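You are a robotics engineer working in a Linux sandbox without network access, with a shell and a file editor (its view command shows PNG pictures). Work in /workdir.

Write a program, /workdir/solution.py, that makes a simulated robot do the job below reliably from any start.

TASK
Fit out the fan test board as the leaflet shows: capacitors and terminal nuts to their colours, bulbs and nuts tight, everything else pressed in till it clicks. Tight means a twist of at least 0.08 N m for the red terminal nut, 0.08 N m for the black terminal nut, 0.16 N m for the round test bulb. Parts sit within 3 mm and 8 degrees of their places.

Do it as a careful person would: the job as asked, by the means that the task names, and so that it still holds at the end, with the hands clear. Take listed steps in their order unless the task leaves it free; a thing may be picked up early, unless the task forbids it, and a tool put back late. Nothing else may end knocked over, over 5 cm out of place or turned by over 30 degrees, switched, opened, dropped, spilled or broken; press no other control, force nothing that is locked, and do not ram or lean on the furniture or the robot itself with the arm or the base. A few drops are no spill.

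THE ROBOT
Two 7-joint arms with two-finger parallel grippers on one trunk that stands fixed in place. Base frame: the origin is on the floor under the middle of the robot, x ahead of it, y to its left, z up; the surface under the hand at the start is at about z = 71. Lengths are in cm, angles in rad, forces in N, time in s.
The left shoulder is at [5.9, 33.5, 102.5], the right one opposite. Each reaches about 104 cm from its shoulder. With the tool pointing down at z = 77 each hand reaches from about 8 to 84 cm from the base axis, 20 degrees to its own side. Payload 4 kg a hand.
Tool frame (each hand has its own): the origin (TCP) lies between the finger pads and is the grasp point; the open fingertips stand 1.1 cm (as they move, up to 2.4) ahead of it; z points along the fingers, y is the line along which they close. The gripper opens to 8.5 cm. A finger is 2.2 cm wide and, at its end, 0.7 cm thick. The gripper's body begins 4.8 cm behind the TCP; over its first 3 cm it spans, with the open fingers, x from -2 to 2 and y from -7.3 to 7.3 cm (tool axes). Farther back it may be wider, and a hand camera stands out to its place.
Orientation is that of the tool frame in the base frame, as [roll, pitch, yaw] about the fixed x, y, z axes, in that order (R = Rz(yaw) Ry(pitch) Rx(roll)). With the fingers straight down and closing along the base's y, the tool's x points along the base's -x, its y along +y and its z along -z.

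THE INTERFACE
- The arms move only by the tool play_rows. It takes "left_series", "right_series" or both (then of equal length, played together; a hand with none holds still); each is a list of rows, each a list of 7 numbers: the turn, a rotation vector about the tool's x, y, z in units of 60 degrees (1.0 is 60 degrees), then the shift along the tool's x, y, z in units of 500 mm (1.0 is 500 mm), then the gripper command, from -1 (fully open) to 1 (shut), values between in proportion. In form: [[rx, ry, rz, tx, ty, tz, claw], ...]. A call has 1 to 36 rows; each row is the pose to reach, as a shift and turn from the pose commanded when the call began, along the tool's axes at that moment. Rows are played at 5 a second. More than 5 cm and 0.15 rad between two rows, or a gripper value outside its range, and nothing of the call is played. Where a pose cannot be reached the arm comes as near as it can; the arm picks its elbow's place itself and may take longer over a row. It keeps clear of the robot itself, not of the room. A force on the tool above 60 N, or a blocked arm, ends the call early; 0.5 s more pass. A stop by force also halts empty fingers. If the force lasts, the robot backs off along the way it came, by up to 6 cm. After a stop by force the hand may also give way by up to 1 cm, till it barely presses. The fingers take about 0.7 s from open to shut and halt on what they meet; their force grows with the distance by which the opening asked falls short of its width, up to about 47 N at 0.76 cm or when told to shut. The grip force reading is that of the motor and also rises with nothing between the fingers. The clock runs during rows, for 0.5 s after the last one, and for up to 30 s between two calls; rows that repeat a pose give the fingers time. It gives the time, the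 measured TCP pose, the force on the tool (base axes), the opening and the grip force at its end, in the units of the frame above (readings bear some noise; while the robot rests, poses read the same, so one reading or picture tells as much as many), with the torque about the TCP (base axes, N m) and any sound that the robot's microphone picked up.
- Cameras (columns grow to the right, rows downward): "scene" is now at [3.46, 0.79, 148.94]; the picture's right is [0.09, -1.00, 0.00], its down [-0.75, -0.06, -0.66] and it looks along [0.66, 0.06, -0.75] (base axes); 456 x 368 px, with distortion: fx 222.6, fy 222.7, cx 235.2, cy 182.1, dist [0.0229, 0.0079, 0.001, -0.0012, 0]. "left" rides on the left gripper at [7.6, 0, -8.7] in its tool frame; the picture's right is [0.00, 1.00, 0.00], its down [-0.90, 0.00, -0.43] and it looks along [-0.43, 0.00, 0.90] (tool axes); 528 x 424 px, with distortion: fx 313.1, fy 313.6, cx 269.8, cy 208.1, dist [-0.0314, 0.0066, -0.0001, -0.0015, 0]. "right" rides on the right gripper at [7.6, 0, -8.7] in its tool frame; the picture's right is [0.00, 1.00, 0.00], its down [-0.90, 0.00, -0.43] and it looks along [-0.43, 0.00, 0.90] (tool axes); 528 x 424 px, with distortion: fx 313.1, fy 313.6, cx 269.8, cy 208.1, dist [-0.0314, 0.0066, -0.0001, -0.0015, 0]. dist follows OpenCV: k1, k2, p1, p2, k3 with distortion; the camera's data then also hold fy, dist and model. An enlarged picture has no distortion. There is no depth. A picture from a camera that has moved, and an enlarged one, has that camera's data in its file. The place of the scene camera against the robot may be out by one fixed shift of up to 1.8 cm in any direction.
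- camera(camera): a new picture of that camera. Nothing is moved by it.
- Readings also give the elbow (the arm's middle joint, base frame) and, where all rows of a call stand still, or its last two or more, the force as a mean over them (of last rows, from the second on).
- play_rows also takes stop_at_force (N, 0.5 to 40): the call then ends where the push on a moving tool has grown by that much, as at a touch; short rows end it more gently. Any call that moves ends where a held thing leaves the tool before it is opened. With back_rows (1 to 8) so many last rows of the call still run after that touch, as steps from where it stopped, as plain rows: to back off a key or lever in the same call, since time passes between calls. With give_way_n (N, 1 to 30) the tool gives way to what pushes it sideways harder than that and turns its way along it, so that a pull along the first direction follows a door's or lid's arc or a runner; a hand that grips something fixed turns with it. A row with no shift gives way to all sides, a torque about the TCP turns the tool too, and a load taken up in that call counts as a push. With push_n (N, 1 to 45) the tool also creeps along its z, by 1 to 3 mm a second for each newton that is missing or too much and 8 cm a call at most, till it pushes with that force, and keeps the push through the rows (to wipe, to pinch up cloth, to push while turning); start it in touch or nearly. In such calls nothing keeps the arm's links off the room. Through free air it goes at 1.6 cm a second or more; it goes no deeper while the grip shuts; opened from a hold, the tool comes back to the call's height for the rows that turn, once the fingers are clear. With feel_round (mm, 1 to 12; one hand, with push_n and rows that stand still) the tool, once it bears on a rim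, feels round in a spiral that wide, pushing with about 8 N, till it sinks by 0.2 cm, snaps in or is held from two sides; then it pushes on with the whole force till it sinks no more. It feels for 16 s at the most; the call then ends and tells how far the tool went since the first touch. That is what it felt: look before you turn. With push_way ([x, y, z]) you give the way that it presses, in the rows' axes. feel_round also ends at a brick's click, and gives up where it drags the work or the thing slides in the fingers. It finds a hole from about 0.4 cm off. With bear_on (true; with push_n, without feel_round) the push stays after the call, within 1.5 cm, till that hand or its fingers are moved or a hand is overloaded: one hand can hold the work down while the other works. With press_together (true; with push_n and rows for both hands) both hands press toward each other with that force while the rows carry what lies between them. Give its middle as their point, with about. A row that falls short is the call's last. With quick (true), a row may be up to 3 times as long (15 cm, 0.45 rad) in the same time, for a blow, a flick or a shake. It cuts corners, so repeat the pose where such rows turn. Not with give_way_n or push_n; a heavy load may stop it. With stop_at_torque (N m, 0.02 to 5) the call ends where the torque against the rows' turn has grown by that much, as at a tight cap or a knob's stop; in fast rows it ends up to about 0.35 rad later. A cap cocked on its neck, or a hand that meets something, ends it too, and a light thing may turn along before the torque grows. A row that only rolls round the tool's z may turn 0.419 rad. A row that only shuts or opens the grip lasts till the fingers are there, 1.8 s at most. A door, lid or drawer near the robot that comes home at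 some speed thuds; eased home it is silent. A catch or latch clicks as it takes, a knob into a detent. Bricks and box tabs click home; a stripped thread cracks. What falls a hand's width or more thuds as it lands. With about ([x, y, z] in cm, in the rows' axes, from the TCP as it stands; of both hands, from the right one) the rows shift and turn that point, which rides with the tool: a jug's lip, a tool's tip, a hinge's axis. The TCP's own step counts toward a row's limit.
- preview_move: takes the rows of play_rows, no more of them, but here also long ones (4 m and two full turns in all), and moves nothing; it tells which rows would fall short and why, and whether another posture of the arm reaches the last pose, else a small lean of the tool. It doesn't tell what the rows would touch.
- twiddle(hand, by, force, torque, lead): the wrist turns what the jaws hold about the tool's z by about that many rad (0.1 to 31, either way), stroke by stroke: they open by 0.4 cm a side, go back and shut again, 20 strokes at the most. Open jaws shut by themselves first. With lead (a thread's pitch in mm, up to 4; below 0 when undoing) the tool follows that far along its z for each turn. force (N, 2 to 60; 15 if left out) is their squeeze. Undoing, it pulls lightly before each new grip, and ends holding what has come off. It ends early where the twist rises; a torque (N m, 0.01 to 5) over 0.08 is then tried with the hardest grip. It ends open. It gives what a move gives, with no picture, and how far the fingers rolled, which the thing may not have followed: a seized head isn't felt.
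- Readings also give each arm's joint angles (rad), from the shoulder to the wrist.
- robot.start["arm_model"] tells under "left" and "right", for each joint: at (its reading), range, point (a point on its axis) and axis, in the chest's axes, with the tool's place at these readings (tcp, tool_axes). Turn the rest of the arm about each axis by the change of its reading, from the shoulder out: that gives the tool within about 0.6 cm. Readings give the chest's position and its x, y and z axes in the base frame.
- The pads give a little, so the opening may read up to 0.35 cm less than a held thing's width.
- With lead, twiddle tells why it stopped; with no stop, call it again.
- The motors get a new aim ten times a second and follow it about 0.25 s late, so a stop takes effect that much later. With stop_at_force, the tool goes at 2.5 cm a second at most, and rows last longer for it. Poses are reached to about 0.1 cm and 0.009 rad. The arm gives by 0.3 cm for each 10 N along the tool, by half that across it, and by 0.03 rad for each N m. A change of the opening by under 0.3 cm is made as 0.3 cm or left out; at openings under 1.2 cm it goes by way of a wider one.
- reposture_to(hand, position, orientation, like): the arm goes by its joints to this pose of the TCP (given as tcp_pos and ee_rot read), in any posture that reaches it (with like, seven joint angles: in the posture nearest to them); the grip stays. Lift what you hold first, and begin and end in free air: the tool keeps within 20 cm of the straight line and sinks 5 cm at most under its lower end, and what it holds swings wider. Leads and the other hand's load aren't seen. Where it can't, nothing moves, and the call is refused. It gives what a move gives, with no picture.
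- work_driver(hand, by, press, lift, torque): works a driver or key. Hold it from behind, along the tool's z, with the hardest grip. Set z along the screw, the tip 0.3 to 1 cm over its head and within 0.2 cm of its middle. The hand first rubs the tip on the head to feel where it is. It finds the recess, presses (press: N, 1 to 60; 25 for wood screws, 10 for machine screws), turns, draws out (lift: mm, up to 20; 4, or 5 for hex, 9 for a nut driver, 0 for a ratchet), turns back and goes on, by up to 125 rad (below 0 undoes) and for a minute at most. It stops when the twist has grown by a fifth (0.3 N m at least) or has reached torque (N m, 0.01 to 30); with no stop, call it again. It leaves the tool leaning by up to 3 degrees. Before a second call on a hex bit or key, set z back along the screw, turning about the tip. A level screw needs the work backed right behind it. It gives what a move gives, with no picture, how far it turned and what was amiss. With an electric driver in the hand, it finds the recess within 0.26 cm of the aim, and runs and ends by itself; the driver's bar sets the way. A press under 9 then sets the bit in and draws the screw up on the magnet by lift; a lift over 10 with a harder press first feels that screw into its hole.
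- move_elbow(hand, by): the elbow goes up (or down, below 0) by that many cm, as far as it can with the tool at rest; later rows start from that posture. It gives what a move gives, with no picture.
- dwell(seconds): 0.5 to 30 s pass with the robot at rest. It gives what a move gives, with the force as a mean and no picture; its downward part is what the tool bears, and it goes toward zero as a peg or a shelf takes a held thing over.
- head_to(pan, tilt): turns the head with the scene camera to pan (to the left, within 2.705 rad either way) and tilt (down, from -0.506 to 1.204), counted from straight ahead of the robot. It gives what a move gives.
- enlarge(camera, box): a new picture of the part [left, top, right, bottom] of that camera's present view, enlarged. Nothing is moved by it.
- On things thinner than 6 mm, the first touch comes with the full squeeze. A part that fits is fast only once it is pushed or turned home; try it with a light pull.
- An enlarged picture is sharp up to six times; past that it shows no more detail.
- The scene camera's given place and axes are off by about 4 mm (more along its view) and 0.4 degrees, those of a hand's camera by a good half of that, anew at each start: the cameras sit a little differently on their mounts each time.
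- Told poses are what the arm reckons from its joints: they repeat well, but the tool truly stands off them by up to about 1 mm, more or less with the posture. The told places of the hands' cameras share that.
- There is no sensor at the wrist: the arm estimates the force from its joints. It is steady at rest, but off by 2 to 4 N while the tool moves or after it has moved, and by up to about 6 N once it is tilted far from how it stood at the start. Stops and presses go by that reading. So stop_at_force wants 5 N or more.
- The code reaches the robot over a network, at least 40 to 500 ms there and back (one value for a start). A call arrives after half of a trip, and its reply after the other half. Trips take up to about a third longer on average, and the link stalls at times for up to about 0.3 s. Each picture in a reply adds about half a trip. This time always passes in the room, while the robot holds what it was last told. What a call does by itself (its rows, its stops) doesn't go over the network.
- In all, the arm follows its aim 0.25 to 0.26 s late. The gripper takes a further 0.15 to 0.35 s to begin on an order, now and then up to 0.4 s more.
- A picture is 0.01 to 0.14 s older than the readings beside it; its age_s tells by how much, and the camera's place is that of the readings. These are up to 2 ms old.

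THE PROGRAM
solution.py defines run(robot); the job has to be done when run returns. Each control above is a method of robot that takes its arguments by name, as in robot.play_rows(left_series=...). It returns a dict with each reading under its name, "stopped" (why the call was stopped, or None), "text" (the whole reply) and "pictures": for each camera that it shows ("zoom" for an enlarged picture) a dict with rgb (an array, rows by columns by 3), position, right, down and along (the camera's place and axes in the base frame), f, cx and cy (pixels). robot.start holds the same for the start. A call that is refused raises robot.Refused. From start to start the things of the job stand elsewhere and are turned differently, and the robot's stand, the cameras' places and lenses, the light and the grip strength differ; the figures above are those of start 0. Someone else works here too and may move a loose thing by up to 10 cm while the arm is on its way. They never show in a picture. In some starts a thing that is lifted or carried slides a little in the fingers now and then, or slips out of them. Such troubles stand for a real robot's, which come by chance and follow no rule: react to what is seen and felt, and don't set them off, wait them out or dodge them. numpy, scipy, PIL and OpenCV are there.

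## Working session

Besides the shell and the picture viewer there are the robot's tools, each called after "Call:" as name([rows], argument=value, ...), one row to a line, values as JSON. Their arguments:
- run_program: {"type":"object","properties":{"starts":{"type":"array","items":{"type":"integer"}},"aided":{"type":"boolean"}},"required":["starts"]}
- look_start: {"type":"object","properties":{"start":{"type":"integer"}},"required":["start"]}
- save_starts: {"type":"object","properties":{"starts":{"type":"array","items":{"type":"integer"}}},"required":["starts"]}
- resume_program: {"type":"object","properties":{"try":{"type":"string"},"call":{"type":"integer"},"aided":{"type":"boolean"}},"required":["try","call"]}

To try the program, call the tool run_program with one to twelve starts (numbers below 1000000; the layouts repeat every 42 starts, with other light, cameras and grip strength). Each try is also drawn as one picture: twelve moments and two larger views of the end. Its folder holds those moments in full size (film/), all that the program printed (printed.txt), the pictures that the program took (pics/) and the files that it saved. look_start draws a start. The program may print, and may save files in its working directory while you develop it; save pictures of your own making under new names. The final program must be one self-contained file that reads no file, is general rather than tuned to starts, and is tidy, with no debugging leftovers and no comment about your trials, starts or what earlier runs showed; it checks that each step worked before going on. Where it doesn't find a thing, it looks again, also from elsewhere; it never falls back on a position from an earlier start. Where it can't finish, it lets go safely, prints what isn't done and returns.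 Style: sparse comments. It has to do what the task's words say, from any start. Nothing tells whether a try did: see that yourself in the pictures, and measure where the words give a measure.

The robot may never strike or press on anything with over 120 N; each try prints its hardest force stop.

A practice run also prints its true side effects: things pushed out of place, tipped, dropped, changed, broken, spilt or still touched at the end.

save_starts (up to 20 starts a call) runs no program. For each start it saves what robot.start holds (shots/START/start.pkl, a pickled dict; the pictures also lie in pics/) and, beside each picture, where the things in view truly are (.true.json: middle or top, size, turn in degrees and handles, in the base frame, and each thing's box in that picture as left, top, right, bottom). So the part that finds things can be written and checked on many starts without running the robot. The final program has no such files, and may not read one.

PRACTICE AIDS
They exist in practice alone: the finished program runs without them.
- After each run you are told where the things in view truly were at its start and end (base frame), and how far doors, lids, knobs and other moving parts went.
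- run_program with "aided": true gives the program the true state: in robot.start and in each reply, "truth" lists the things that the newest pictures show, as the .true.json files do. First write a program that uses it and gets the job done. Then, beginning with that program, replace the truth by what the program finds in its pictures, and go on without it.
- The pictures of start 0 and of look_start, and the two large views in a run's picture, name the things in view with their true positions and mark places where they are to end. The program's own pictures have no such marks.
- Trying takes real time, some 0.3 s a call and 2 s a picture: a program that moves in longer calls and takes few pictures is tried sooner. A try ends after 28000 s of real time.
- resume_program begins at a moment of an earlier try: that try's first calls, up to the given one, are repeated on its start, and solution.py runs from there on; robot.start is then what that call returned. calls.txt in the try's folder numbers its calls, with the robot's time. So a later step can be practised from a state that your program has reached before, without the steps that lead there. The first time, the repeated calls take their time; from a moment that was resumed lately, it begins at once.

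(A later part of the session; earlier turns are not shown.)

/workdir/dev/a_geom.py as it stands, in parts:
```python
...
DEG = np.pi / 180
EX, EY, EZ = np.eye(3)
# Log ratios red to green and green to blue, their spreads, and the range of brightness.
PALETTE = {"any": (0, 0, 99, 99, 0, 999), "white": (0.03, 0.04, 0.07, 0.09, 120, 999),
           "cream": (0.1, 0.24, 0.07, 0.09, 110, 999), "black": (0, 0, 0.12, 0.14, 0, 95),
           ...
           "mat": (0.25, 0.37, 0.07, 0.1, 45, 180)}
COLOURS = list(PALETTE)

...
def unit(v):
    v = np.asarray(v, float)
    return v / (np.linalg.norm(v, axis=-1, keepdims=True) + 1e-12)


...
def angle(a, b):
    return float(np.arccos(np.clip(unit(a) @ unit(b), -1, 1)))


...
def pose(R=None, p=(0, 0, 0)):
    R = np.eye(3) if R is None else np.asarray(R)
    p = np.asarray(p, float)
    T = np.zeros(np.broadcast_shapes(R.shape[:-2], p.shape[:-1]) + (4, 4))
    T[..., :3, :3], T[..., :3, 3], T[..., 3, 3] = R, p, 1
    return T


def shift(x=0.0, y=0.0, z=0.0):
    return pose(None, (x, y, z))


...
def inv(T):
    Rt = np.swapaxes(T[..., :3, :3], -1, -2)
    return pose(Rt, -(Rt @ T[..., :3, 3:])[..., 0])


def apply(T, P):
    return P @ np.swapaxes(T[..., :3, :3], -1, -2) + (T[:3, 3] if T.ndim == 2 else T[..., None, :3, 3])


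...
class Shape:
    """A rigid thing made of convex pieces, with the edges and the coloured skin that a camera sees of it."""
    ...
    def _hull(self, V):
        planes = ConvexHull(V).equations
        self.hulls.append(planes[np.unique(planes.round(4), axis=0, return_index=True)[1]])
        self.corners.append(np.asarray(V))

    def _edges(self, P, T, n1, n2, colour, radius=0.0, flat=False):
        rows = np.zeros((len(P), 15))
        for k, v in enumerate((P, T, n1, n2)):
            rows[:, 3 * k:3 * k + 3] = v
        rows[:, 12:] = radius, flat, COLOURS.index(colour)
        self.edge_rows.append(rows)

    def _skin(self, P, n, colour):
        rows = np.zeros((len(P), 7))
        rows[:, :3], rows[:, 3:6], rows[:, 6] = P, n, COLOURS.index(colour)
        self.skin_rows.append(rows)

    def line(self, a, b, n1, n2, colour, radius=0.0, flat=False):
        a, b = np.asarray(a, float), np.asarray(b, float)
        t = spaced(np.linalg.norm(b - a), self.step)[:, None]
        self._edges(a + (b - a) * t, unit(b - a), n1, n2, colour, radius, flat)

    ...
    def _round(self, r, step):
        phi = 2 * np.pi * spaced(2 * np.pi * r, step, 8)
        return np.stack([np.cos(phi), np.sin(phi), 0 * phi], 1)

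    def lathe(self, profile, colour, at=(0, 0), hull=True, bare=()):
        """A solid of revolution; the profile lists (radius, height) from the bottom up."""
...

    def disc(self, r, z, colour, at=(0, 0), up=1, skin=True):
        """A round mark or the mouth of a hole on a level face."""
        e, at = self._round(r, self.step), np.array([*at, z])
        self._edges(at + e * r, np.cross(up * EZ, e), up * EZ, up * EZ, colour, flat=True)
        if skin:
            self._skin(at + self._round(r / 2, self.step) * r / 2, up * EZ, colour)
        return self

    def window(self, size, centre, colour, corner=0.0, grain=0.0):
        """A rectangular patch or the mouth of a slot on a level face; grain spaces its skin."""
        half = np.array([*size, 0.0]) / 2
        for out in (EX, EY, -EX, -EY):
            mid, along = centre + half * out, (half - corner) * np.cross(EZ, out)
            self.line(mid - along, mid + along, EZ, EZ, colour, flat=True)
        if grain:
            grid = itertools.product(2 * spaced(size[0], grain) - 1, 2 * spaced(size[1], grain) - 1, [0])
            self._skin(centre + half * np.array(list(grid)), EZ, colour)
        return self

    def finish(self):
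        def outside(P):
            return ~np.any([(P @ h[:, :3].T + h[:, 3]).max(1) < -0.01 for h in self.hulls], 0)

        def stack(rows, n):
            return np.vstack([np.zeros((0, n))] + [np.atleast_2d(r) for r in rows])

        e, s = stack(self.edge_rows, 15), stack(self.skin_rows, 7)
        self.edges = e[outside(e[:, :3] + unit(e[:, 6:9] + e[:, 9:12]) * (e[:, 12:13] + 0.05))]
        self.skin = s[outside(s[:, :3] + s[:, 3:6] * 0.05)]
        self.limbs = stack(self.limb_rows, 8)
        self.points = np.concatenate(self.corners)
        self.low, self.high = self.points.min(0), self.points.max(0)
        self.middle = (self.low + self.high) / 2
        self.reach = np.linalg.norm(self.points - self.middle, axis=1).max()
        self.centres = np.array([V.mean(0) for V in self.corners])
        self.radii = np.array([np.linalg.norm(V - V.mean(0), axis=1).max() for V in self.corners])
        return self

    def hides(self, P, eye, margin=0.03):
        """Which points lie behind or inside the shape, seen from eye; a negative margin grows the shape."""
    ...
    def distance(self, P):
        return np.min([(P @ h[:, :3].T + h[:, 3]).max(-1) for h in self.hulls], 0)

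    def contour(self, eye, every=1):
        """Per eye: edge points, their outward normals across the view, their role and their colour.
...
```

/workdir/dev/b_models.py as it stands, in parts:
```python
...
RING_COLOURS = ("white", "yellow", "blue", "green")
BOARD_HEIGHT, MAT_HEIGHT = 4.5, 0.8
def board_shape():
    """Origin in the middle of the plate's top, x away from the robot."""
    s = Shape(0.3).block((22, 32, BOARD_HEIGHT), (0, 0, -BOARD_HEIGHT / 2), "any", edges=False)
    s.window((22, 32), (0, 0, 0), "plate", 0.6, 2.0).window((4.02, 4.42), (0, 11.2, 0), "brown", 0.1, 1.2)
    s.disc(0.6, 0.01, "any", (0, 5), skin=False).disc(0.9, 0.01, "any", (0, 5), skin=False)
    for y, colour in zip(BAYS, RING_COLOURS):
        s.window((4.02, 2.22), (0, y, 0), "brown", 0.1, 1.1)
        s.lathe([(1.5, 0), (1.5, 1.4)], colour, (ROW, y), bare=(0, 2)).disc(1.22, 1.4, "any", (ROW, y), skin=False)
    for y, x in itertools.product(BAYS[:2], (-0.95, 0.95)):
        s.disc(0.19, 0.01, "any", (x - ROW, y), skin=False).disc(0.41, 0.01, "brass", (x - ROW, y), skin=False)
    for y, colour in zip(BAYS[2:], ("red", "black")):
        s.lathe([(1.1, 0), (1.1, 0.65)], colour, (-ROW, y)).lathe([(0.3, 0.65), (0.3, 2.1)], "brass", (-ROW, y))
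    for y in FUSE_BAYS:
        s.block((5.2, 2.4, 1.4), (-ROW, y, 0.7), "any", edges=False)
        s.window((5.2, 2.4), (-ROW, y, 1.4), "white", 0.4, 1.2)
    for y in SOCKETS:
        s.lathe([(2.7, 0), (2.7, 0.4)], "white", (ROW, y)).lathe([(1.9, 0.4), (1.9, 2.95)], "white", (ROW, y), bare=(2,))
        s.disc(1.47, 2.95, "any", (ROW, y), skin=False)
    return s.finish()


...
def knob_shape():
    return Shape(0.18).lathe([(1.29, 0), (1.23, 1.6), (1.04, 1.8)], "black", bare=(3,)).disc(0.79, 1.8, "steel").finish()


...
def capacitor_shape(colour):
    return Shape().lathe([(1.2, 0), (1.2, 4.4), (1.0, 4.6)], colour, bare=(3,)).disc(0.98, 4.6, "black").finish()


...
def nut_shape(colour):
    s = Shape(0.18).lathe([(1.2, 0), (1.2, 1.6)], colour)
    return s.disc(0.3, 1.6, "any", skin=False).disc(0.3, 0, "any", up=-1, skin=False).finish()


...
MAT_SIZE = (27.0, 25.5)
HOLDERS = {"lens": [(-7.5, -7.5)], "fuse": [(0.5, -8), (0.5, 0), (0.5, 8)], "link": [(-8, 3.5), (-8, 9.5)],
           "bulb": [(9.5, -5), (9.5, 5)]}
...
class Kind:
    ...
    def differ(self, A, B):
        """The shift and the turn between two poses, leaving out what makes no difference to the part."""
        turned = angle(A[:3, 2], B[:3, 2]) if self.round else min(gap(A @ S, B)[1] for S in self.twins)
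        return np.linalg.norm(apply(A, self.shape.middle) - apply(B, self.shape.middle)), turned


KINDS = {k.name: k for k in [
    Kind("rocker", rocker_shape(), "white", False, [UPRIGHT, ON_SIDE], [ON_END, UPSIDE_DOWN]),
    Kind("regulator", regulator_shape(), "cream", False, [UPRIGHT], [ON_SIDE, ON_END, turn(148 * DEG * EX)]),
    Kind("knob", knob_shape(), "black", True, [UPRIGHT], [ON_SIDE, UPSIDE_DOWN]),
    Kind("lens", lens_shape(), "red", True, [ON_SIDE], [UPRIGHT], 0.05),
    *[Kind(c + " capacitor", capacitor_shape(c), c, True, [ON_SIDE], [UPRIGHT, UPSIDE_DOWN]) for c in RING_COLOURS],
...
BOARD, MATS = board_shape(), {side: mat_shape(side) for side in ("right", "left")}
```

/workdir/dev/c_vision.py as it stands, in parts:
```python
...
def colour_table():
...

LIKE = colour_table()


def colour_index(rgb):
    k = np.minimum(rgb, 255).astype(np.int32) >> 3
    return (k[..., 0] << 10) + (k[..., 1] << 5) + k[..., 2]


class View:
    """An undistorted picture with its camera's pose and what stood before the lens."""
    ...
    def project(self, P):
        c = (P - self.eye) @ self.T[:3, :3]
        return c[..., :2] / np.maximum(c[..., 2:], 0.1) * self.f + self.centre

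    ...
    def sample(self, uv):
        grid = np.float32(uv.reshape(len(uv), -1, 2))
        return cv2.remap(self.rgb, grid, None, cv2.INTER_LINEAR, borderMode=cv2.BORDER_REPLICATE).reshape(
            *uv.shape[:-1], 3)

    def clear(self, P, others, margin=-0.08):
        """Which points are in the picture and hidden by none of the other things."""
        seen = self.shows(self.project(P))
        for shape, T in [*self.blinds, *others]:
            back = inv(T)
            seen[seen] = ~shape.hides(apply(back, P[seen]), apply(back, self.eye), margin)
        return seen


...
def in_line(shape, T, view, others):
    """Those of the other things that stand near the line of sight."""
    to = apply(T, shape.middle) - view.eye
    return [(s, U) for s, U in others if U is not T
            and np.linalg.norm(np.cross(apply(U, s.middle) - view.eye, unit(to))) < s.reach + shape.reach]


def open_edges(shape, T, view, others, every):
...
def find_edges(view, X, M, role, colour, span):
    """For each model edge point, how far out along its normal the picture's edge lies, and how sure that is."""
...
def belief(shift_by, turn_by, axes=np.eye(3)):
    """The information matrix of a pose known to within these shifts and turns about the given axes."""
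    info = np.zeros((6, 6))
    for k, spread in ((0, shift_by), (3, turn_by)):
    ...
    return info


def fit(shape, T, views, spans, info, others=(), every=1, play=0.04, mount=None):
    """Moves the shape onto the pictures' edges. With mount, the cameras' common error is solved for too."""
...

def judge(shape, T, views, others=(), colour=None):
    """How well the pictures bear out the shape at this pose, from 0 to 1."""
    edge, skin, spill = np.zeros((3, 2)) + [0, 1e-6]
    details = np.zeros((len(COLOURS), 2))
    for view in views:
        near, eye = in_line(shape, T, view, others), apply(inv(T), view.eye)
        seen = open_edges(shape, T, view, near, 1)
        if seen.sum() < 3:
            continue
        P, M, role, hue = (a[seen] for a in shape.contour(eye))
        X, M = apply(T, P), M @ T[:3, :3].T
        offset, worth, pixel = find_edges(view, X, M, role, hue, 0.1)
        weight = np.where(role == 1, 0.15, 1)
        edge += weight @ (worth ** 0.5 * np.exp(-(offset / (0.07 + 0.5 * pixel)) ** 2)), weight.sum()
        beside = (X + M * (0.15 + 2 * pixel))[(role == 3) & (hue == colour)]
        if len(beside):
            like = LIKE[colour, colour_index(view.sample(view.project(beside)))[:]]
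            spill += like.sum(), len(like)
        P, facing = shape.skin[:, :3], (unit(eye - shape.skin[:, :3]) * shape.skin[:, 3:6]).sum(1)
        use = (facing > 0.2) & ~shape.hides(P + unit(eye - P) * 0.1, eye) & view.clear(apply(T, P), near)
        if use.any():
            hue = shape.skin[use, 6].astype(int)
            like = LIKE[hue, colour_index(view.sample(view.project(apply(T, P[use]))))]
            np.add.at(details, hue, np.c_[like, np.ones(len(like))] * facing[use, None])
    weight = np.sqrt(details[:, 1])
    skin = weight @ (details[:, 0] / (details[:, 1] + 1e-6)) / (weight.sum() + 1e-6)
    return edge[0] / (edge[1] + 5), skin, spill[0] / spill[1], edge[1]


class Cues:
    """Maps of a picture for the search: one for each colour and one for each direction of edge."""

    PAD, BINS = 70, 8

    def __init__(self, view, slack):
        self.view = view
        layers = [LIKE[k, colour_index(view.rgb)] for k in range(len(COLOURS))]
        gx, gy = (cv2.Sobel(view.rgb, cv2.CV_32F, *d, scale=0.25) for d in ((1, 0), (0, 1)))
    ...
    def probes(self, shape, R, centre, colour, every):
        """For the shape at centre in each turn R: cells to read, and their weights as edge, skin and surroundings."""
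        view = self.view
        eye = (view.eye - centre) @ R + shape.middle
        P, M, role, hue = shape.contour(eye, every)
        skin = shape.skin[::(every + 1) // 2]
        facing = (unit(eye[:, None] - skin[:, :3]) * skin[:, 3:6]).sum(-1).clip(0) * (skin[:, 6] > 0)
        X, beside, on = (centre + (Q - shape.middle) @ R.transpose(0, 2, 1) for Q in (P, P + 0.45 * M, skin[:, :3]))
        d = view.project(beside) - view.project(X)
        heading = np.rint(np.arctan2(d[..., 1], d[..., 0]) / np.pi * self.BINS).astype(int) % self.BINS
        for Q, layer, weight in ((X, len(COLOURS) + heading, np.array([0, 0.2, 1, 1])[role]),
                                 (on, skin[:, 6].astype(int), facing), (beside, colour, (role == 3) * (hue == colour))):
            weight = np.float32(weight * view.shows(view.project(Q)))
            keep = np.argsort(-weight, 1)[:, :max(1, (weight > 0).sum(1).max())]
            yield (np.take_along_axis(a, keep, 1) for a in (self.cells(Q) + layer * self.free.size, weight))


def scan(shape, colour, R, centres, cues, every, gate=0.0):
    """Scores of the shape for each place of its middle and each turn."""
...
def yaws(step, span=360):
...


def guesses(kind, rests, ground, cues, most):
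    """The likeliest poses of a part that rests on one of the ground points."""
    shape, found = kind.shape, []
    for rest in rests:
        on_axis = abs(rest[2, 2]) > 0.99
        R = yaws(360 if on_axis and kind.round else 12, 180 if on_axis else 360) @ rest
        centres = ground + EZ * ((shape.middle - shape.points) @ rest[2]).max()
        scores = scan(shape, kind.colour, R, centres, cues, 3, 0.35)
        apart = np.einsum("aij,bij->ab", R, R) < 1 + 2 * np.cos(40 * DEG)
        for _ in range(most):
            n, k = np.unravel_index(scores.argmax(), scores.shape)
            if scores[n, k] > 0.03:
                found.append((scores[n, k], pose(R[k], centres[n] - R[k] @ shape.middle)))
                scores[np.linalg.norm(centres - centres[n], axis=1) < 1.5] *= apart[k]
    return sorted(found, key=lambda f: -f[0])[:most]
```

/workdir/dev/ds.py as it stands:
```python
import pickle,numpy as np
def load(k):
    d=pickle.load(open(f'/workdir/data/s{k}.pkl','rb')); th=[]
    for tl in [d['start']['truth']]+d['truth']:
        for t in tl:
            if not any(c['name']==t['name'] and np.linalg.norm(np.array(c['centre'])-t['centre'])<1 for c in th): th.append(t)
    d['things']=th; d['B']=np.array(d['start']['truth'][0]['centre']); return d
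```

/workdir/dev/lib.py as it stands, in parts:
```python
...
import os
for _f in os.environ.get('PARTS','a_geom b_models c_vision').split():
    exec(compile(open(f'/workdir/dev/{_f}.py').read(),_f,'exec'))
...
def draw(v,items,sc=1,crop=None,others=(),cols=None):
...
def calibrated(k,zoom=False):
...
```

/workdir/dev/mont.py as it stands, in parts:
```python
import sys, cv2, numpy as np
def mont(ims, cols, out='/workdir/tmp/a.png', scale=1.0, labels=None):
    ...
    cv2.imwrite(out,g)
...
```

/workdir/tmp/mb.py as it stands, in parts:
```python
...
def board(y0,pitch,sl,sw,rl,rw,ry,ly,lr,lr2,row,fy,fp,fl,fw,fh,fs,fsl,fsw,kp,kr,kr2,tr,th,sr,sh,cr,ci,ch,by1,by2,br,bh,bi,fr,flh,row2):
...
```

View /workdir/tmp/a.png

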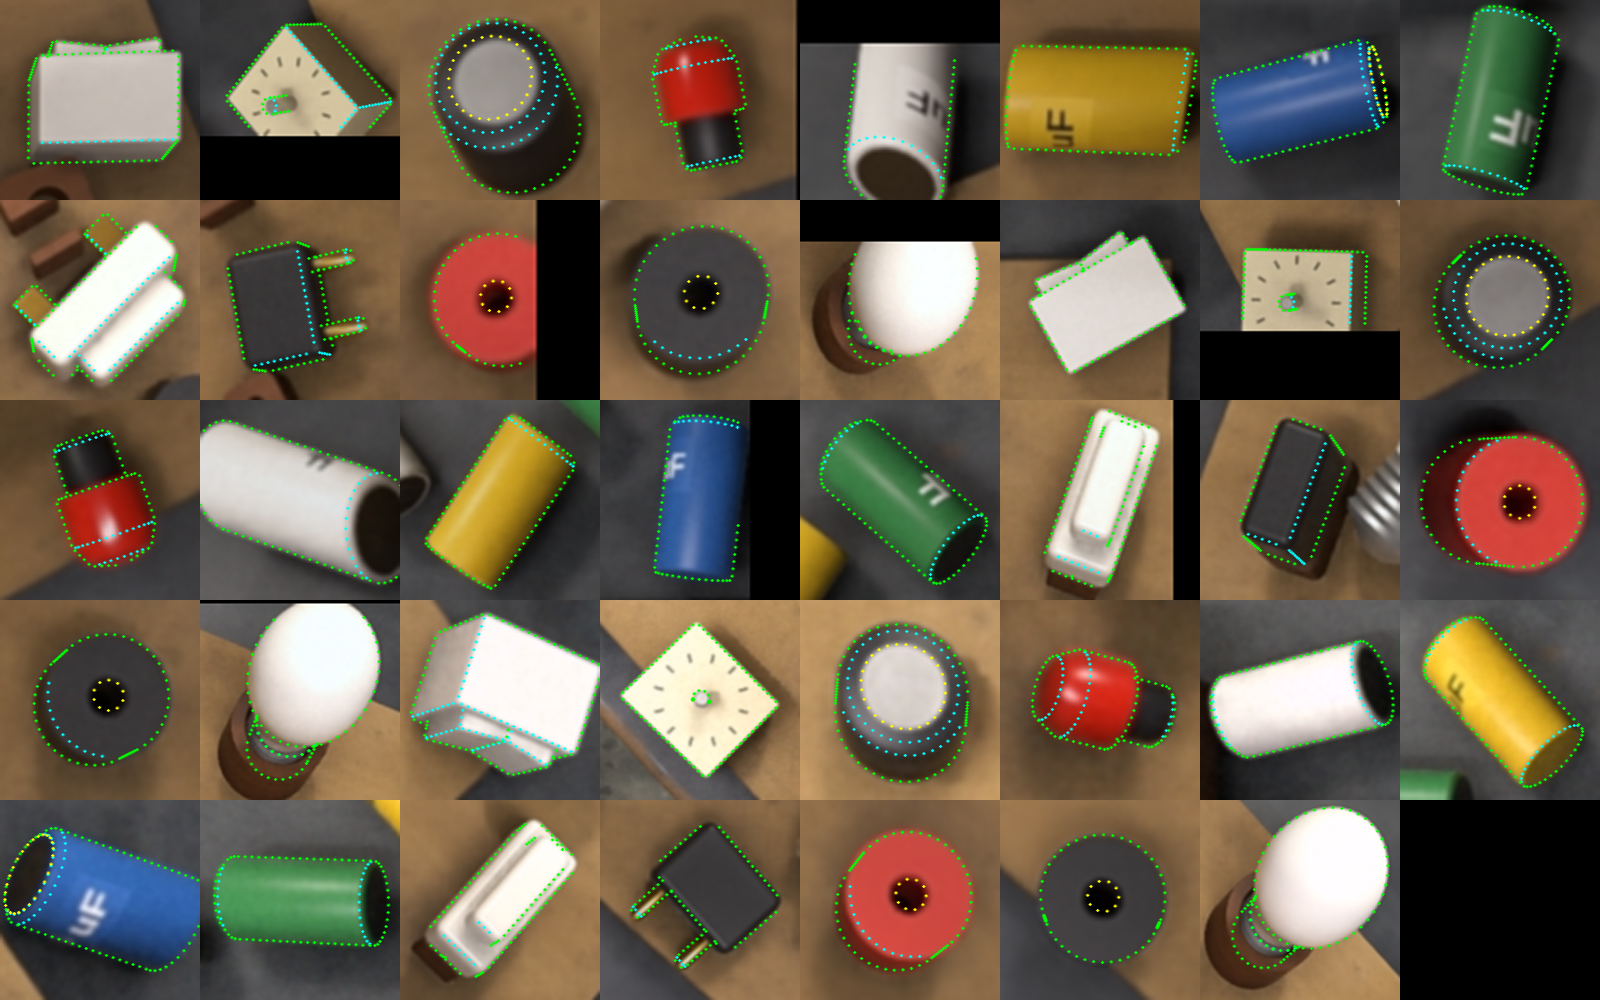

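```bash
cd /workdir; python3 - <<'E'
import re
s=open('dev/a_geom.py').read()
a=s.index('PALETTE = {'); b=s.index('COLOURS = list')
s=s[:a]+'''PALETTE = {"any": (0, 0, 99, 99, 0, 999), "white": (0.04, 0.04, 0.06, 0.08, 105, 999),
           "cream": (0.09, 0.2, 0.07, 0.08, 80, 999), "black": (0.07, 0.04, 0.12, 0.15, 0, 95),
           "red": (1.15, 0.25, 0.33, 0.25, 0, 999), "yellow": (0.23, 1.2, 0.12, 0.33, 40, 999),
           "blue": (-0.42, -0.43, 0.22, 0.2, 0, 999), "green": (-0.52, 0.45, 0.22, 0.2, 0, 999),
           "brass": (0.25, 0.78, 0.13, 0.25, 0, 999), "steel": (0.06, 0.05, 0.13, 0.15, 45, 999),
           "brown": (0.5, 0.4, 0.12, 0.18, 0, 130), "plate": (-0.045, -0.04, 0.05, 0.05, 70, 210),
           "mat": (0.25, 0.37, 0.07, 0.1, 45, 180)}
'''+s[b:]
s=s.replace('''    def _skin(self, P, n, colour):
        rows = np.zeros((len(P), 7))
        rows[:, :3], rows[:, 3:6], rows[:, 6] = P, n, COLOURS.index(colour)
''','''    def _skin(self, P, n, colour, weight=1):
        rows = np.zeros((len(P), 8))
        rows[:, :3], rows[:, 3:6], rows[:, 6:] = P, n, (COLOURS.index(colour), weight)
''').replace('stack(self.skin_rows, 7)','stack(self.skin_rows, 8)')
a=s.index('    def disc('); b=s.index('    def window')
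s=s[:a]+'''    def disc(self, r, z, colour, at=(0, 0), up=1, weight=0, rim=True):
        """A round patch or the mouth of a hole on a level face; weight is how much its colour counts."""
        e, at = self._round(r, self.step), np.array([*at, z])
        if rim:
            self._edges(at + e * r, np.cross(up * EZ, e), up * EZ, up * EZ, colour, flat=True)
        if weight:
            self._skin(at + self._round(r / 2, self.step) * r / 2, up * EZ, colour, weight)
        return self

'''+s[b:]
open('dev/a_geom.py','w').write(s)
s=open('dev/b_models.py').read()
s=s.replace(', skin=False','')
s=s.replace('''    return Shape(0.18).lathe([(1.29, 0), (1.23, 1.6), (1.04, 1.8)], "black", bare=(3,)).disc(0.79, 1.8, "steel").finish()''','''    s = Shape(0.18).lathe([(1.3, 0), (1.24, 1.6), (1.04, 1.8)], "black", bare=(3,))
    return s.disc(0.79, 1.8, "silver", weight=3).finish()''')
s=s.replace('''    return Shape().lathe([(1.2, 0), (1.2, 4.4), (1.0, 4.6)], colour, bare=(3,)).disc(0.98, 4.6, "black").finish()''','''    s = Shape().lathe([(1.2, 0), (1.2, 4.4), (1.0, 4.6)], colour, bare=(0, 3))
    return s.disc(0.98, 4.6, "black", weight=8).disc(0.98, 0, colour + " end", up=-1, weight=8, rim=False).finish()'''.replace(' + " end"',''))
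s=s.replace('"silver"','"white"').replace('lathe([(1.2, 0), (1.2, 1.6)], colour)','lathe([(1.22, 0), (1.22, 1.6)], colour)')
open('dev/b_models.py','w').write(s)
s=open('dev/c_vision.py').read()
a=s.index('def judge'); b=s.index('class Cues')
s=s[:a]+'''def judge(shape, T, views, others=(), colour=None):
    """How well the pictures bear out the shape at this pose, from 0 to 1."""
    edge, skin, spill = np.zeros((3, 2)) + [0, 2]
    for view in views:
        near, eye = in_line(shape, T, view, others), apply(inv(T), view.eye)
        seen = open_edges(shape, T, view, near, 1)
        if seen.sum() < 3:
            continue
        P, M, role, hue = (a[seen] for a in shape.contour(eye))
        X, M = apply(T, P), M @ T[:3, :3].T
        offset, worth, pixel = find_edges(view, X, M, role, hue, 0.12)
        weight = np.where(role == 1, 0.15, 1)
        edge += weight @ (worth ** 0.5 * np.exp(-(offset / (0.07 + 0.6 * pixel)) ** 2)), weight.sum()
        beside = (X + M * (0.15 + 2 * pixel))[(role == 3) & (hue == colour)]
        beside = beside[view.clear(beside, near)]
        spill += view.likeness(beside, colour).sum(), len(beside)
        P, hue = shape.skin[:, :3], shape.skin[:, 6].astype(int)
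        facing = (unit(eye - P) * shape.skin[:, 3:6]).sum(1)
        use = (facing > 0.15) & ~shape.hides(P + unit(eye - P) * 0.1, eye) & view.clear(apply(T, P), near)
        weight = (facing * shape.skin[:, 7])[use]
        skin += weight @ view.likeness(apply(T, P[use]), hue[use]), weight.sum()
    if DEBUG is not None: DEBUG[:] = edge[0] / edge[1], skin[0] / skin[1], spill[0] / spill[1], edge[1]
    return edge[0] / (edge[1] + 3) * skin[0] / skin[1] * (1 - 0.3 * spill[0] / spill[1])


'''+s[b:]
s=s.replace('''    def clear(self, P, others''','''    def colours(self, P):
        return self.sample(self.project(P)) if len(P) else np.zeros((0, 3))

    def likeness(self, P, colour):
        return LIKE[colour, colour_index(self.colours(P))]

    def clear(self, P, others''')
s=s.replace(".clip(0) * (skin[:, 6] > 0)",".clip(0) * (skin[:, 6] > 0) * skin[:, 7]")
s=s.replace("LIKE = colour_table()\n","LIKE = colour_table()\nDEBUG = []\n")
open('dev/c_vision.py','w').write(s)
E
cat > dev/e_bench.py <<'E'


# ---------------------------------------------------------------- what stands where

class Part:
    """One of the twenty parts. T is its pose while it lies loose, bay its pose on the board once it is fitted."""

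    def __init__(self, kind):
        self.kind, self.shape = kind, kind.shape
        self.T = self.bay = None
        self.held, self.setbacks = False, 0

    @property
    def centre(self):
        return apply(self.T, self.shape.middle)


def leaflet_shape():
    """The room that the leaflet and its stand take up behind the board."""
    s = Shape()
    s._hull(np.array([(x, y, z) for y in (-25, 17.5) for x, z in ((16.8, -4.5), (16.8, -3.5), (43, 24), (46, -4.5))]))
    return s.finish()


LEAFLET = leaflet_shape()


def overlap(kind, T, things):
    """The share of the part's core that lies inside other things."""
    P = apply(T, kind.core)
    inside = np.zeros(len(P), bool)
    for shape, U in things:
        if np.linalg.norm(apply(U, shape.middle) - P[0]) < shape.reach + 2 * kind.shape.reach:
            inside |= shape.distance(apply(inv(U), P)) < -0.1
    return inside.mean()


class Bench:
    """The board, the two mats and the parts, as last seen."""

    def __init__(self, names):
        self.parts = [Part(KINDS[name]) for name in names]
        self.board = self.origin = None
        self.mats = {}

    @property
    def table(self):
        return self.board[2, 3] - BOARD_HEIGHT

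    def fixtures(self):
        return [(BOARD, self.board), (LEAFLET, self.origin), *[(MATS[side], T) for side, T in self.mats.items()],
                *[(p.shape, self.board @ p.bay) for p in self.parts if p.bay is not None]]

    def loose(self):
        return [p for p in self.parts if p.T is not None and p.bay is None and not p.held]

    def things(self, *skip):
        return self.fixtures() + [(p.shape, p.T) for p in self.loose() if p not in skip]

    def ground(self, centre, radius, on_board):
        """Points of the table, the mats and perhaps the plate around a spot."""
        steps = np.arange(-radius, radius, 0.25)
        P = np.stack(np.meshgrid(centre[0] + steps, centre[1] + steps, self.table), -1).reshape(-1, 3)
        x, y, _ = apply(inv(self.origin), P).T
        P = P[(x > -23) & (y > -50) & ((x < 18) | (np.abs(y + 3.8) > 20))]
        for T in self.mats.values():
            beyond = (np.abs(apply(inv(T), P)[:, :2]) - np.array(MAT_SIZE) / 2).max(1)
            P[:, 2] += MAT_HEIGHT * (0.5 - beyond / 1.5).clip(0, 1)
        over = (np.abs(apply(inv(self.board), P)[:, :2]) < (11.3, 16.3)).all(1)
        P[over, 2] = self.board[2, 3]
        return P if on_board else P[~over]

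    def settle(self, kind, T, views, others, spans=(0.5, 0.4, 0.3, 0.2, 0.15, 0.1)):
        """Fits a guess to the pictures that show it; gives its score and its pose."""
        top = apply(T, kind.shape.middle)[None] + 0.5 * EZ
        views = [v for v in views if v.clear(top, [(BOARD, self.board)] * int(top[0, 2] < self.board[2, 3]))[0]]
        if len(views) < 2:
            return None, T
        T = fit(kind.shape, T, views, spans, belief((1, 1, 0.5), (0.25, 0.25, 0.3)), others, 2)
        return judge(kind.shape, T, views, others, kind.colour), T

    def sort_out(self, views, ground, wanted, fallen):
        """Checks the parts that the pictures should show, then seeks the missing ones of the wanted kinds."""
        for part in self.loose():
            score, T = self.settle(part.kind, part.T, views, self.things(part), (0.3, 0.2, 0.15, 0.1))
            if score is not None:
                part.T = T if score > SURE else None
        missing = [p for p in self.parts if p.T is None and p.bay is None and not p.held and p.kind.name in wanted]
        if not missing:
            return
        cues, known, found = [Cues(v, 1.0) for v in views], self.things(), []
        for kind in dict.fromkeys(p.kind for p in missing):
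            count = sum(p.kind is kind for p in missing)
            tries = guesses(kind, kind.rests if fallen else kind.usual, ground, cues, known, 5 + 4 * count + 5 * fallen)
            side = "right" if kind.name == "lens" else "left"
            if kind.in_holder and side in self.mats:
                tries += [self.mats[side] @ shift(*at, kind.in_holder) for at in HOLDERS[kind.name]]
            found += [(*self.settle(kind, T, views, known), kind) for T in tries]
        found = [f for f in found if f[0]]
        while missing and found:
            found.sort(key=lambda f: f[0])
            score, T, kind = found.pop()
            if score < DOUBTFUL:
                break
            part = next((p for p in missing if p.kind is kind), None)
            if part and overlap(kind, T, self.things()) < 0.1:
                part.T = T
                missing.remove(part)
                if DEBUG is not None: part.score = score
        if DEBUG is not None: self.left_over = found
        for part in self.loose():
            part.T = self.settle(part.kind, part.T, views, self.things(part), (0.2, 0.15, 0.1))[1]


SURE, DOUBTFUL = 0.3, 0.22
E
python3 - <<'E'
s=open('/workdir/dev/c_vision.py').read()
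a=s.index('def guesses')
s=s[:a]+'''def guesses(kind, rests, ground, cues, known, most):
    """The likeliest poses of a part that rests on one of the ground points, clear of the known things."""
    shape, found = kind.shape, []
    for other, T in known:
        near = np.nonzero(np.linalg.norm(ground - apply(T, other.middle), axis=1) < other.reach)[0]
        if other.reach < 5:
            ground = np.delete(ground, near[other.distance(apply(inv(T), ground[near] + 0.9 * EZ)) < 0], 0)
    for rest in rests:
        on_axis = abs(rest[2, 2]) > 0.99
        R = yaws(360 if on_axis and kind.round else 12, 180 if on_axis else 360) @ rest
        centres = ground + EZ * ((shape.middle - shape.points) @ rest[2]).max()
        scores = scan(shape, kind.colour, R, centres, cues, 3, 0.35)
        apart = np.einsum("aij,bij->ab", R, R) < 1 + 2 * np.cos(40 * DEG)
        for _ in range(most):
            n, k = np.unravel_index(scores.argmax(), scores.shape)
            if scores[n, k] > 0.03:
                found.append((scores[n, k], pose(R[k], centres[n] - R[k] @ shape.middle)))
                scores[np.linalg.norm(centres - centres[n], axis=1) < 1.5] *= apart[k]
    return [T for _, T in sorted(found, key=lambda f: -f[0])[:most]]
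'''
open('/workdir/dev/c_vision.py','w').write(s)
E
sed -i "s/'a_geom b_models c_vision'/'a_geom b_models c_vision d_arm e_bench'/" dev/lib.py
cat >> dev/lib.py <<'E'
NAMES={'white rocker module':'rocker','cream regulator module':'regulator','black regulator knob':'knob','red neon lens':'lens','porcelain fuse carrier':'fuse','black shorting link':'link','red terminal nut':'red nut','black terminal nut':'black nut','round test bulb':'bulb',**{c+' test capacitor':c+' capacitor' for c in RING_COLOURS}}
ALL=[n for n in KINDS for _ in range(dict(rocker=4,fuse=3,link=2,bulb=2).get(n,1))]
E
cat > tmp/t5.py <<'E'
exec(open('/workdir/dev/lib.py').read())
for k in map(int,sys.argv[1:]):
    D,C=calibrated(k); t0=time.time(); b=Bench(ALL); b.board=b.origin=C['rightB']; txt=[]; ims=[]
    for sd,s,names in(('right',-1,list(KINDS)[:8]),('left',1,list(KINDS)[8:])):
        vs=C[sd]; b.mats[sd]=fit(MATS[sd],b.board@shift(-6.3,30.5*s,-3.7),vs,(1.5,1,.6,.3,.15),belief((3,3,.02),(.001,.001,.1)),[(BOARD,b.board)])
        b.sort_out(vs,b.ground(b.board[:3,3]+[0,24*s,0],26,False),names,False)
        for p in b.parts:
            if p.kind.name not in names: continue
            if p.T is None: txt.append(p.kind.name+' MISSING'); continue
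            tr=[t for t in D['things'] if NAMES.get(t['name'])==p.kind.name]; d=[np.linalg.norm(p.centre-t['centre']) for t in tr]+[99]; j=np.argmin(d)
            tilt=angle(p.T[:3,2],EZ)/DEG; e=abs(tilt-tr[j]['tilt']) if d[j]<2 else 0
            rival=max([f[0] for f in b.left_over if np.linalg.norm(apply(f[1],f[2].shape.middle)-p.centre)<2 and (f[2] is not p.kind or p.kind.differ(p.T,f[1])[1]>.4)]+[0])
            txt.append(f"{p.kind.name[:3]}{p.score*100:.0f}/{rival*100:.0f}"+(f"(d{d[j]:.1f})" if .35<d[j]<2 or (d[j]>2 and len(tr)==ALL.count(p.kind.name)) else '')+(f"(t{tilt:.0f}:{tr[j]['tilt']})" if e>5 else ''))
        ghost=max([(round(f[0],2),f[2].name) for f in b.left_over if overlap(f[2],f[1],b.things())<.1]+[(0,'')]); txt.append(f'ghost{ghost}')
    print(k,f'{time.time()-t0:.0f}s',*txt)
    pickle.dump(dict(board=b.board,mats=b.mats,T=[p.T for p in b.parts]),open(f'/workdir/data/b{k}.pkl','wb'))
E
(python3 tmp/t5.py 0 1 2 3 4 5 6 7 8 9 > tmp/o1.txt &  python3 tmp/t5.py 10 11 12 13 14 15 16 17 18 19 > tmp/o2.txt; wait); cat tmp/o1.txt tmp/o2.txt
```

```text
0 15s roc68/31 roc60/30 roc49/25(t83:90) roc46/31 reg47/30 kno42/0 len46/27 whi73/22 yel31/24(t105:77) blu55/21 gre41/19 ghost(np.float64(0.1), 'knob') fus57/18 fus50/18 fus39/16 lin52/20 lin41/19 red50/0 bla66/16 bul49/17 bulb MISSING ghost(np.float64(0.19), 'link')
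1 14s roc61/21 roc56/21 roc53/15 roc33/17 reg36/14 kno68/0 len43/21 whi34/21 yel54/19 blu63/20 green capacitor MISSING ghost(np.float64(0.21), 'green capacitor') fus54/18 fus45/0 fus34/17 lin55/20(t95:90) lin33/16 red57/0 bla63/15 bul39/16 bulb MISSING ghost(np.float64(0.17), 'black nut')
2 15s roc66/36 roc58/30 roc47/37 roc41/34 reg44/27 kno63/0 len39/24 whi43/37 yel39/36 blu65/20 gre58/19 ghost(np.float64(0.03), 'lens') fus59/17 fus53/21 fus45/17 lin39/16 lin31/18 red63/0 bla73/20 bul26/17 bulb MISSING ghost(np.float64(0.2), 'black nut')
3 15s roc67/42 roc60/35 roc56/37 roc51/36 reg42/27 kno62/0 len44/23 whi63/31 yel45/31 blu57/25 gre48/32 ghost(np.float64(0.07), 'knob') fus50/14 fus48/19 fus34/18 lin53/18 lin51/17 red52/0 bla74/18 bulb MISSING bulb MISSING ghost(np.float64(0.15), 'bulb')
4 14s roc62/29 roc57/30 roc48/30 roc35/30 reg33/32 kno50/0 len49/32 whi40/27 yel49/16 blu52/30 gre48/20 ghost(np.float64(0.07), 'knob') fus46/19 fus44/15 fus39/17 lin52/17 lin40/17 red50/0 bla61/17 bul47/19 bulb MISSING ghost(np.float64(0.18), 'black nut')
5 15s roc46/22 roc43/15 roc37/21 roc36/0 regulator MISSING kno45/0 len47/20 whi22/19(d1.9) yel59/21 blu64/20 gre49/17 ghost(np.float64(0.21), 'regulator') fus49/0 fus46/14 fus36/21 lin57/20 lin53/19 red57/0 bla50/17 bul47/23 bul23/0 ghost(np.float64(0.15), 'black nut')
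6 15s roc69/29 roc62/25 roc51/32 roc33/31(t112:90) reg37/22 kno66/0 len49/26 whi62/27 yel57/27 blu56/22 gre58/26 ghost(np.float64(0.1), 'knob') fus56/15 fus50/20 fus48/20 lin41/18 lin40/17 red59/0 bla43/0 bulb MISSING bulb MISSING ghost(np.float64(0.19), 'black nut')
7 15s roc62/39 roc59/29 roc57/38 roc46/40 reg59/23 kno48/0 len47/21 whi55/37 yel40/31 blu54/21 gre44/19 ghost(np.float64(0.14), 'knob') fus56/17 fus49/14 fus47/16 lin44/20 lin41/20 red61/0 bla36/0 bul25/18(d1.6)(t60:0) bul23/22(d2.1) ghost(np.float64(0.15), 'link')
8 15s roc62/38 roc58/31 roc53/35 roc53/30 reg42/28 kno56/0 len38/21 whi65/23(d0.4) yel60/27 blu55/37 gre49/23(d0.7) ghost(np.float64(0.09), 'knob') fus48/18 fus47/17 fus45/19 lin43/17 lin41/19(t97:90) red46/0 bla49/17 bulb MISSING bulb MISSING ghost(np.float64(0.18), 'bulb')
9 15s roc74/35 roc56/26 roc48/35 roc41/35 reg37/28 kno68/0 len52/27 whi72/24 yel49/28 blu60/27 gre55/19 ghost(0, '') fus53/15 fus52/19 fus46/21 lin54/19(t85:90) lin39/19 red62/0 bla49/18 bul26/0 bulb MISSING ghost(np.float64(0.18), 'bulb')
10 14s roc83/26 roc64/35 roc59/37 roc56/36 reg41/30 kno52/0 len43/21 whi70/35 yel48/40 blu53/24 gre48/21 ghost(np.float64(0.08), 'knob') fus55/19 fus52/15 fus49/17 lin47/19 lin47/21(t84:90) red56/0 bla49/15 bulb MISSING bulb MISSING ghost(np.float64(0.2), 'bulb')
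11 15s roc59/0 roc56/16 roc53/21 roc50/14 reg38/0 kno71/0 len46/19 whi76/0 yellow capacitor MISSING blu56/21 gre49/18 ghost(np.float64(0.14), 'yellow capacitor') fus59/18 fus52/20 fus42/0 lin39/16 lin32/21 red61/0 bla49/0 bul47/19(d0.4) bulb MISSING ghost(np.float64(0.2), 'black nut')
12 16s roc77/46 roc61/40 roc58/46 roc55/36 reg58/31 kno52/0 len53/26 whi70/32 yel49/44 blu55/46 gre65/40 ghost(np.float64(0.09), 'knob') fus57/18 fus56/13 fus53/19 lin49/20 lin46/21 red52/0 bla58/17 bul46/17 bulb MISSING ghost(np.float64(0.13), 'black nut')
13 17s roc66/22 roc58/23 roc55/20 roc40/19 reg27/22 kno63/0 len42/19 whi63/25 yel31/22 blu48/17 gre62/24 ghost(np.float64(0.1), 'knob') fus56/18 fus49/16 fus41/13 lin48/17 lin28/20 red60/0 bla64/16 bul46/14 bulb MISSING ghost(np.float64(0.18), 'black nut')
14 16s roc52/24 roc46/25 roc43/28 roc42/0 reg28/17 kno55/0 len43/20 whi55/22 yel52/19 blu49/19 gre51/24 ghost(np.float64(0.27), 'rocker') fus52/0 fus52/0 fus49/19 lin50/18 lin38/14(t83:90) red62/0 bla36/0 bul22/17 bulb MISSING ghost(np.float64(0.21), 'bulb')
15 15s roc48/0 roc46/19 roc45/18 roc40/0 reg31/20 kno55/0 len39/20(t84:90) whi35/21(t85:90) yel44/17 blue capacitor MISSING gre39/17 ghost(np.float64(0.11), 'blue capacitor') fus53/18 fus48/18 fus48/14 link MISSING link MISSING red56/0 bla53/15 bul49/20 bulb MISSING ghost(np.float64(0.21), 'black nut')
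16 15s roc55/21 roc54/33 roc52/34 roc37/35 reg44/26 kno69/0 len43/22 whi65/24 yel57/30 blu44/31 gre50/32 ghost(np.float64(0.11), 'knob') fus56/15 fus55/19 fus50/19(t95:90) lin56/0 lin30/20(t97:90) red62/0 black nut MISSING bulb MISSING bulb MISSING ghost(np.float64(0.19), 'bulb')
17 16s roc67/26 roc58/25 roc54/19 roc46/25 reg28/21 kno67/0 len45/22 whi48/22 yel44/23 blu64/24 gre54/16 ghost(np.float64(0.1), 'knob') fus49/0 fus47/20 fus39/17 lin52/17(t84:90) link MISSING red58/0 bla53/18 bul49/16 bulb MISSING ghost(np.float64(0.21), 'black nut')
18 14s roc56/0 roc55/0 roc54/19 roc54/0 reg40/14 kno68/0 len48/20 whi78/21 yel56/16 blue capacitor MISSING gre69/19 ghost(np.float64(0.2), 'blue capacitor') fus57/14 fus47/21 fus44/16 lin55/20 lin32/0 red58/0 bla50/16 bulb MISSING bulb MISSING ghost(np.float64(0.21), 'link')
19 15s roc66/35 roc55/31 roc50/33 roc45/36 reg51/29 kno38/0 len37/22 whi58/27 yel47/34 blu51/30 gre47/19(d0.4)(t85:90) ghost(np.float64(0.09), 'knob') fus45/20 fus45/19 fus40/19 lin51/15 lin43/20 red50/0 bla66/20 bul22/19 bulb MISSING ghost(np.float64(0.19), 'bulb')
```

```bash
cd /workdir; sed -i 's/if part and overlap(kind, T, self.things()) < 0.1:/if part and overlap(kind, T, self.things()) < (0.25 if kind.name == "bulb" else 0.1):/' dev/e_bench.py; cat > tmp/t6.py <<'E'
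exec(open('/workdir/dev/lib.py').read())
ims=[];lab=[]
for a in sys.argv[1:]:
    k,n,*ix=a.split(':'); k=int(k); n=[x for x in KINDS if x.startswith(n.replace('_',' '))][0]; kd=KINDS[n]
    D,C=calibrated(k); sd,s=('right',-1) if list(KINDS).index(n)<8 else ('left',1); vs=C[sd]
    b=Bench(ALL); d=pickle.load(open(f'/workdir/data/b{k}.pkl','rb')); b.board=b.origin=d['board']; b.mats=d['mats']
    tr=[t for t in D['things'] if NAMES.get(t['name'])==n]; t=tr[int(ix[0]) if ix else 0]; c=np.array(t['centre'])
    G=guesses(kd,kd.usual,b.ground(c,2.5,False),[Cues(v,1.) for v in vs],b.things(),6); F=[]
    for T in G:
        sc,U=b.settle(kd,T,vs,b.things()); F.append((sc or 0,U,list(DEBUG),T))
    F.sort(key=lambda f:-f[0]); print(a,t['centre'],t['tilt'],[(round(f[0],2),np.round(f[2],2).tolist(),round(angle(f[1][:3,2],EZ)/DEG)) for f in F[:2]])
    near=[v for v in vs if v.clear(c[None]+EZ*.5,[(BOARD,b.board)])[0]]
    near=(near*7)[:7] if len(near)<7 else near[:7]
    ims+=[draw(v,[(kd.shape,F[0][1])] if F else [],170,(c,kd.shape.reach+1.2),b.things()) for v in near]; lab+=[a]+['']*6
mont(ims,7,labels=lab)
E
python3 tmp/t6.py 1:green 5:reg 5:white 11:yel 15:blue 15:link 18:blue 0:yel
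```

```text
1:green [86.4, -20.4, 72.2] 90 [(np.float64(0.44), [0.63, 0.72, 0.06, 362.75], 87), (np.float64(0.35), [0.6, 0.6, 0.06, 249.5], 94)]
5:reg [46.7, -8.1, 73.6] 16 [(np.float64(0.21), [0.52, 0.42, 0.2, 795.15], 15), (np.float64(0.14), [0.37, 0.43, 0.31, 626.85], 10)]
5:white [81.7, -12.5, 72.2] 90 [(np.float64(0.5), [0.68, 0.8, 0.27, 261.5], 86), (np.float64(0.46), [0.66, 0.78, 0.27, 336.9], 90)]
11:yel [59.2, -22.2, 74.1] 0 [(np.float64(0.13), [0.24, 0.59, 0.14, 374.0], 93), (np.float64(0.12), [0.25, 0.52, 0.18, 369.15], 94)]
15:blue [74.2, -45.8, 74.1] 0 [(np.float64(0.1), [0.25, 0.41, 0.05, 527.55], 85), (np.float64(0.1), [0.25, 0.39, 0.05, 521.85], 90)]
15:link [57.9, 34.2, 73.6] 0 [(np.float64(0.12), [0.23, 0.55, 0.22, 332.4], 91), (np.float64(0.12), [0.24, 0.53, 0.24, 332.2], 89)]
18:blue [87.4, -15.8, 72.2] 90 [(np.float64(0.56), [0.67, 0.87, 0.11, 269.55], 87), (np.float64(0.45), [0.64, 0.74, 0.11, 254.8], 90)]
0:yel [69.1, -23.0, 72.6] 77 [(np.float64(0.3), [0.64, 0.47, 0.05, 308.65], 103), (np.float64(0.23), [0.57, 0.42, 0.05, 430.55], 76)]
```

View /workdir/tmp/a.png

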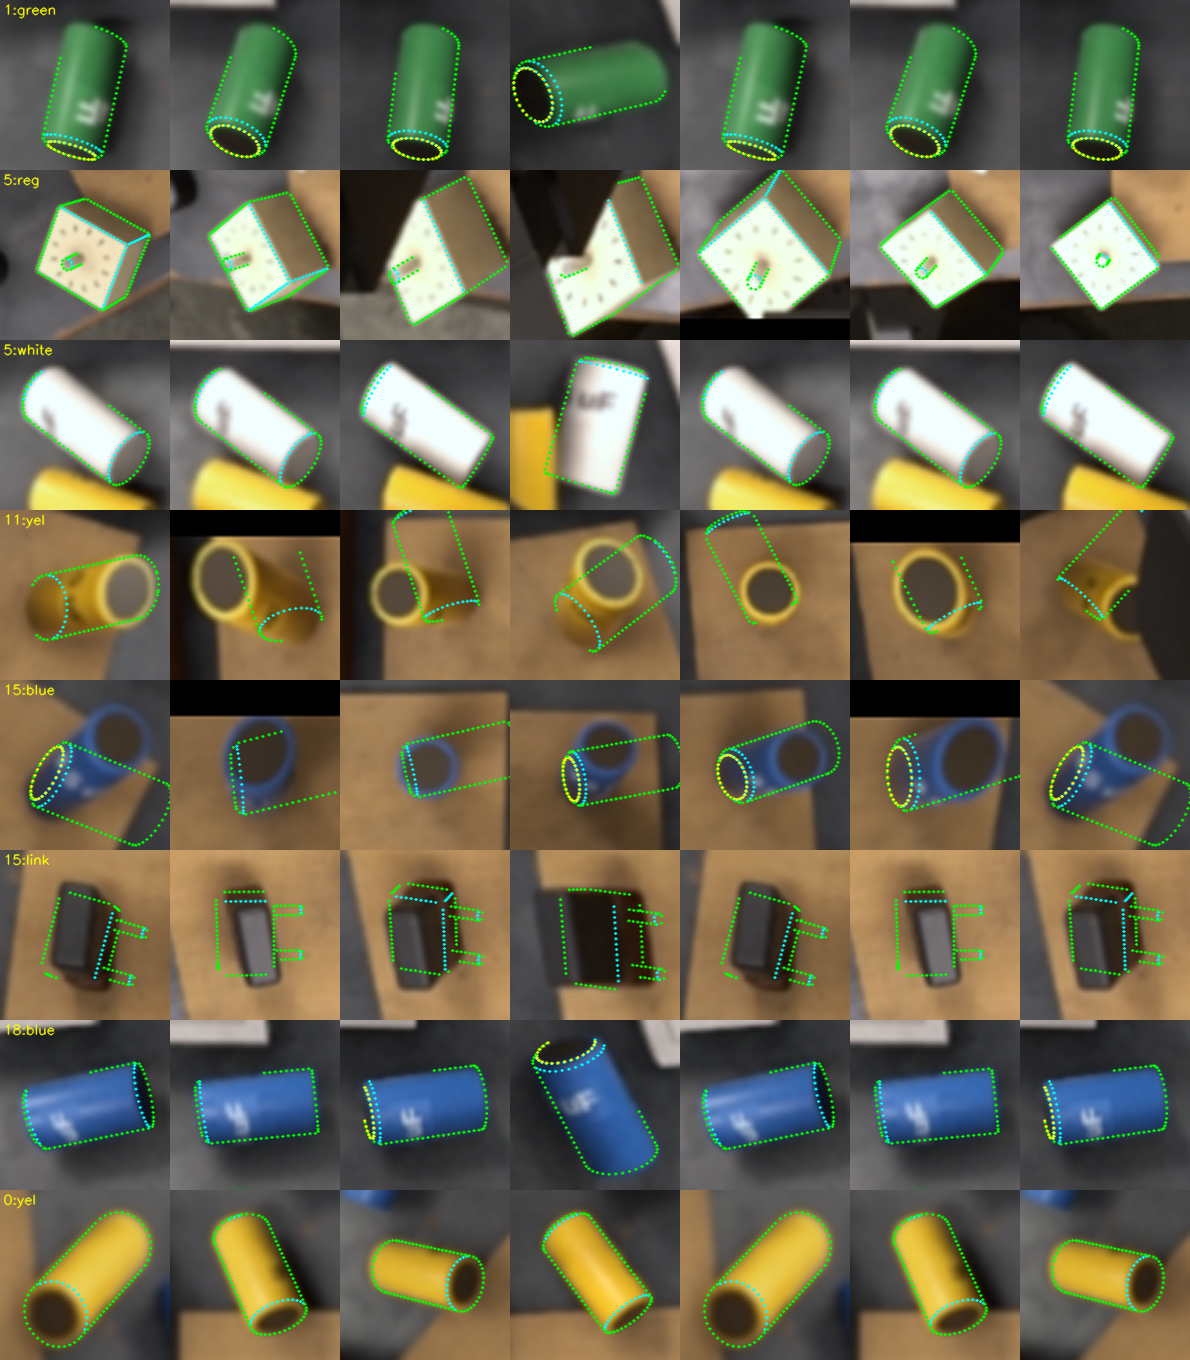

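```bash
cd /workdir; grep -h -A12 -i '"name": "[^"]*leaf' shots/*/pics/*.true.json | tr -d ' \n' | head -c 600; echo; cat > tmp/t7.py <<'E'
exec(open('/workdir/dev/lib.py').read())
ims=[]
for k in (1,7,18):
    D,C=calibrated(k); B=C['rightB']
    for v in (C['right'][3],C['right'][4],C['right'][7],View(D['scene'])):
        im=np.clip(v.rgb[...,::-1],0,255).astype('u1').copy()
        P=v.project(apply(B,LEAFLET.corners[0]))
        for i,j in((0,1),(1,2),(2,3),(0,3),(4,5),(5,6),(6,7),(4,7),(0,4),(1,5),(2,6)): cv2.line(im,tuple(map(int,P[i])),tuple(map(int,P[j])),(0,255,0),1)
        ims.append(im)
mont(ims,4,scale=.75)
E
python3 tmp/t7.py
```

```text
(no output)
```

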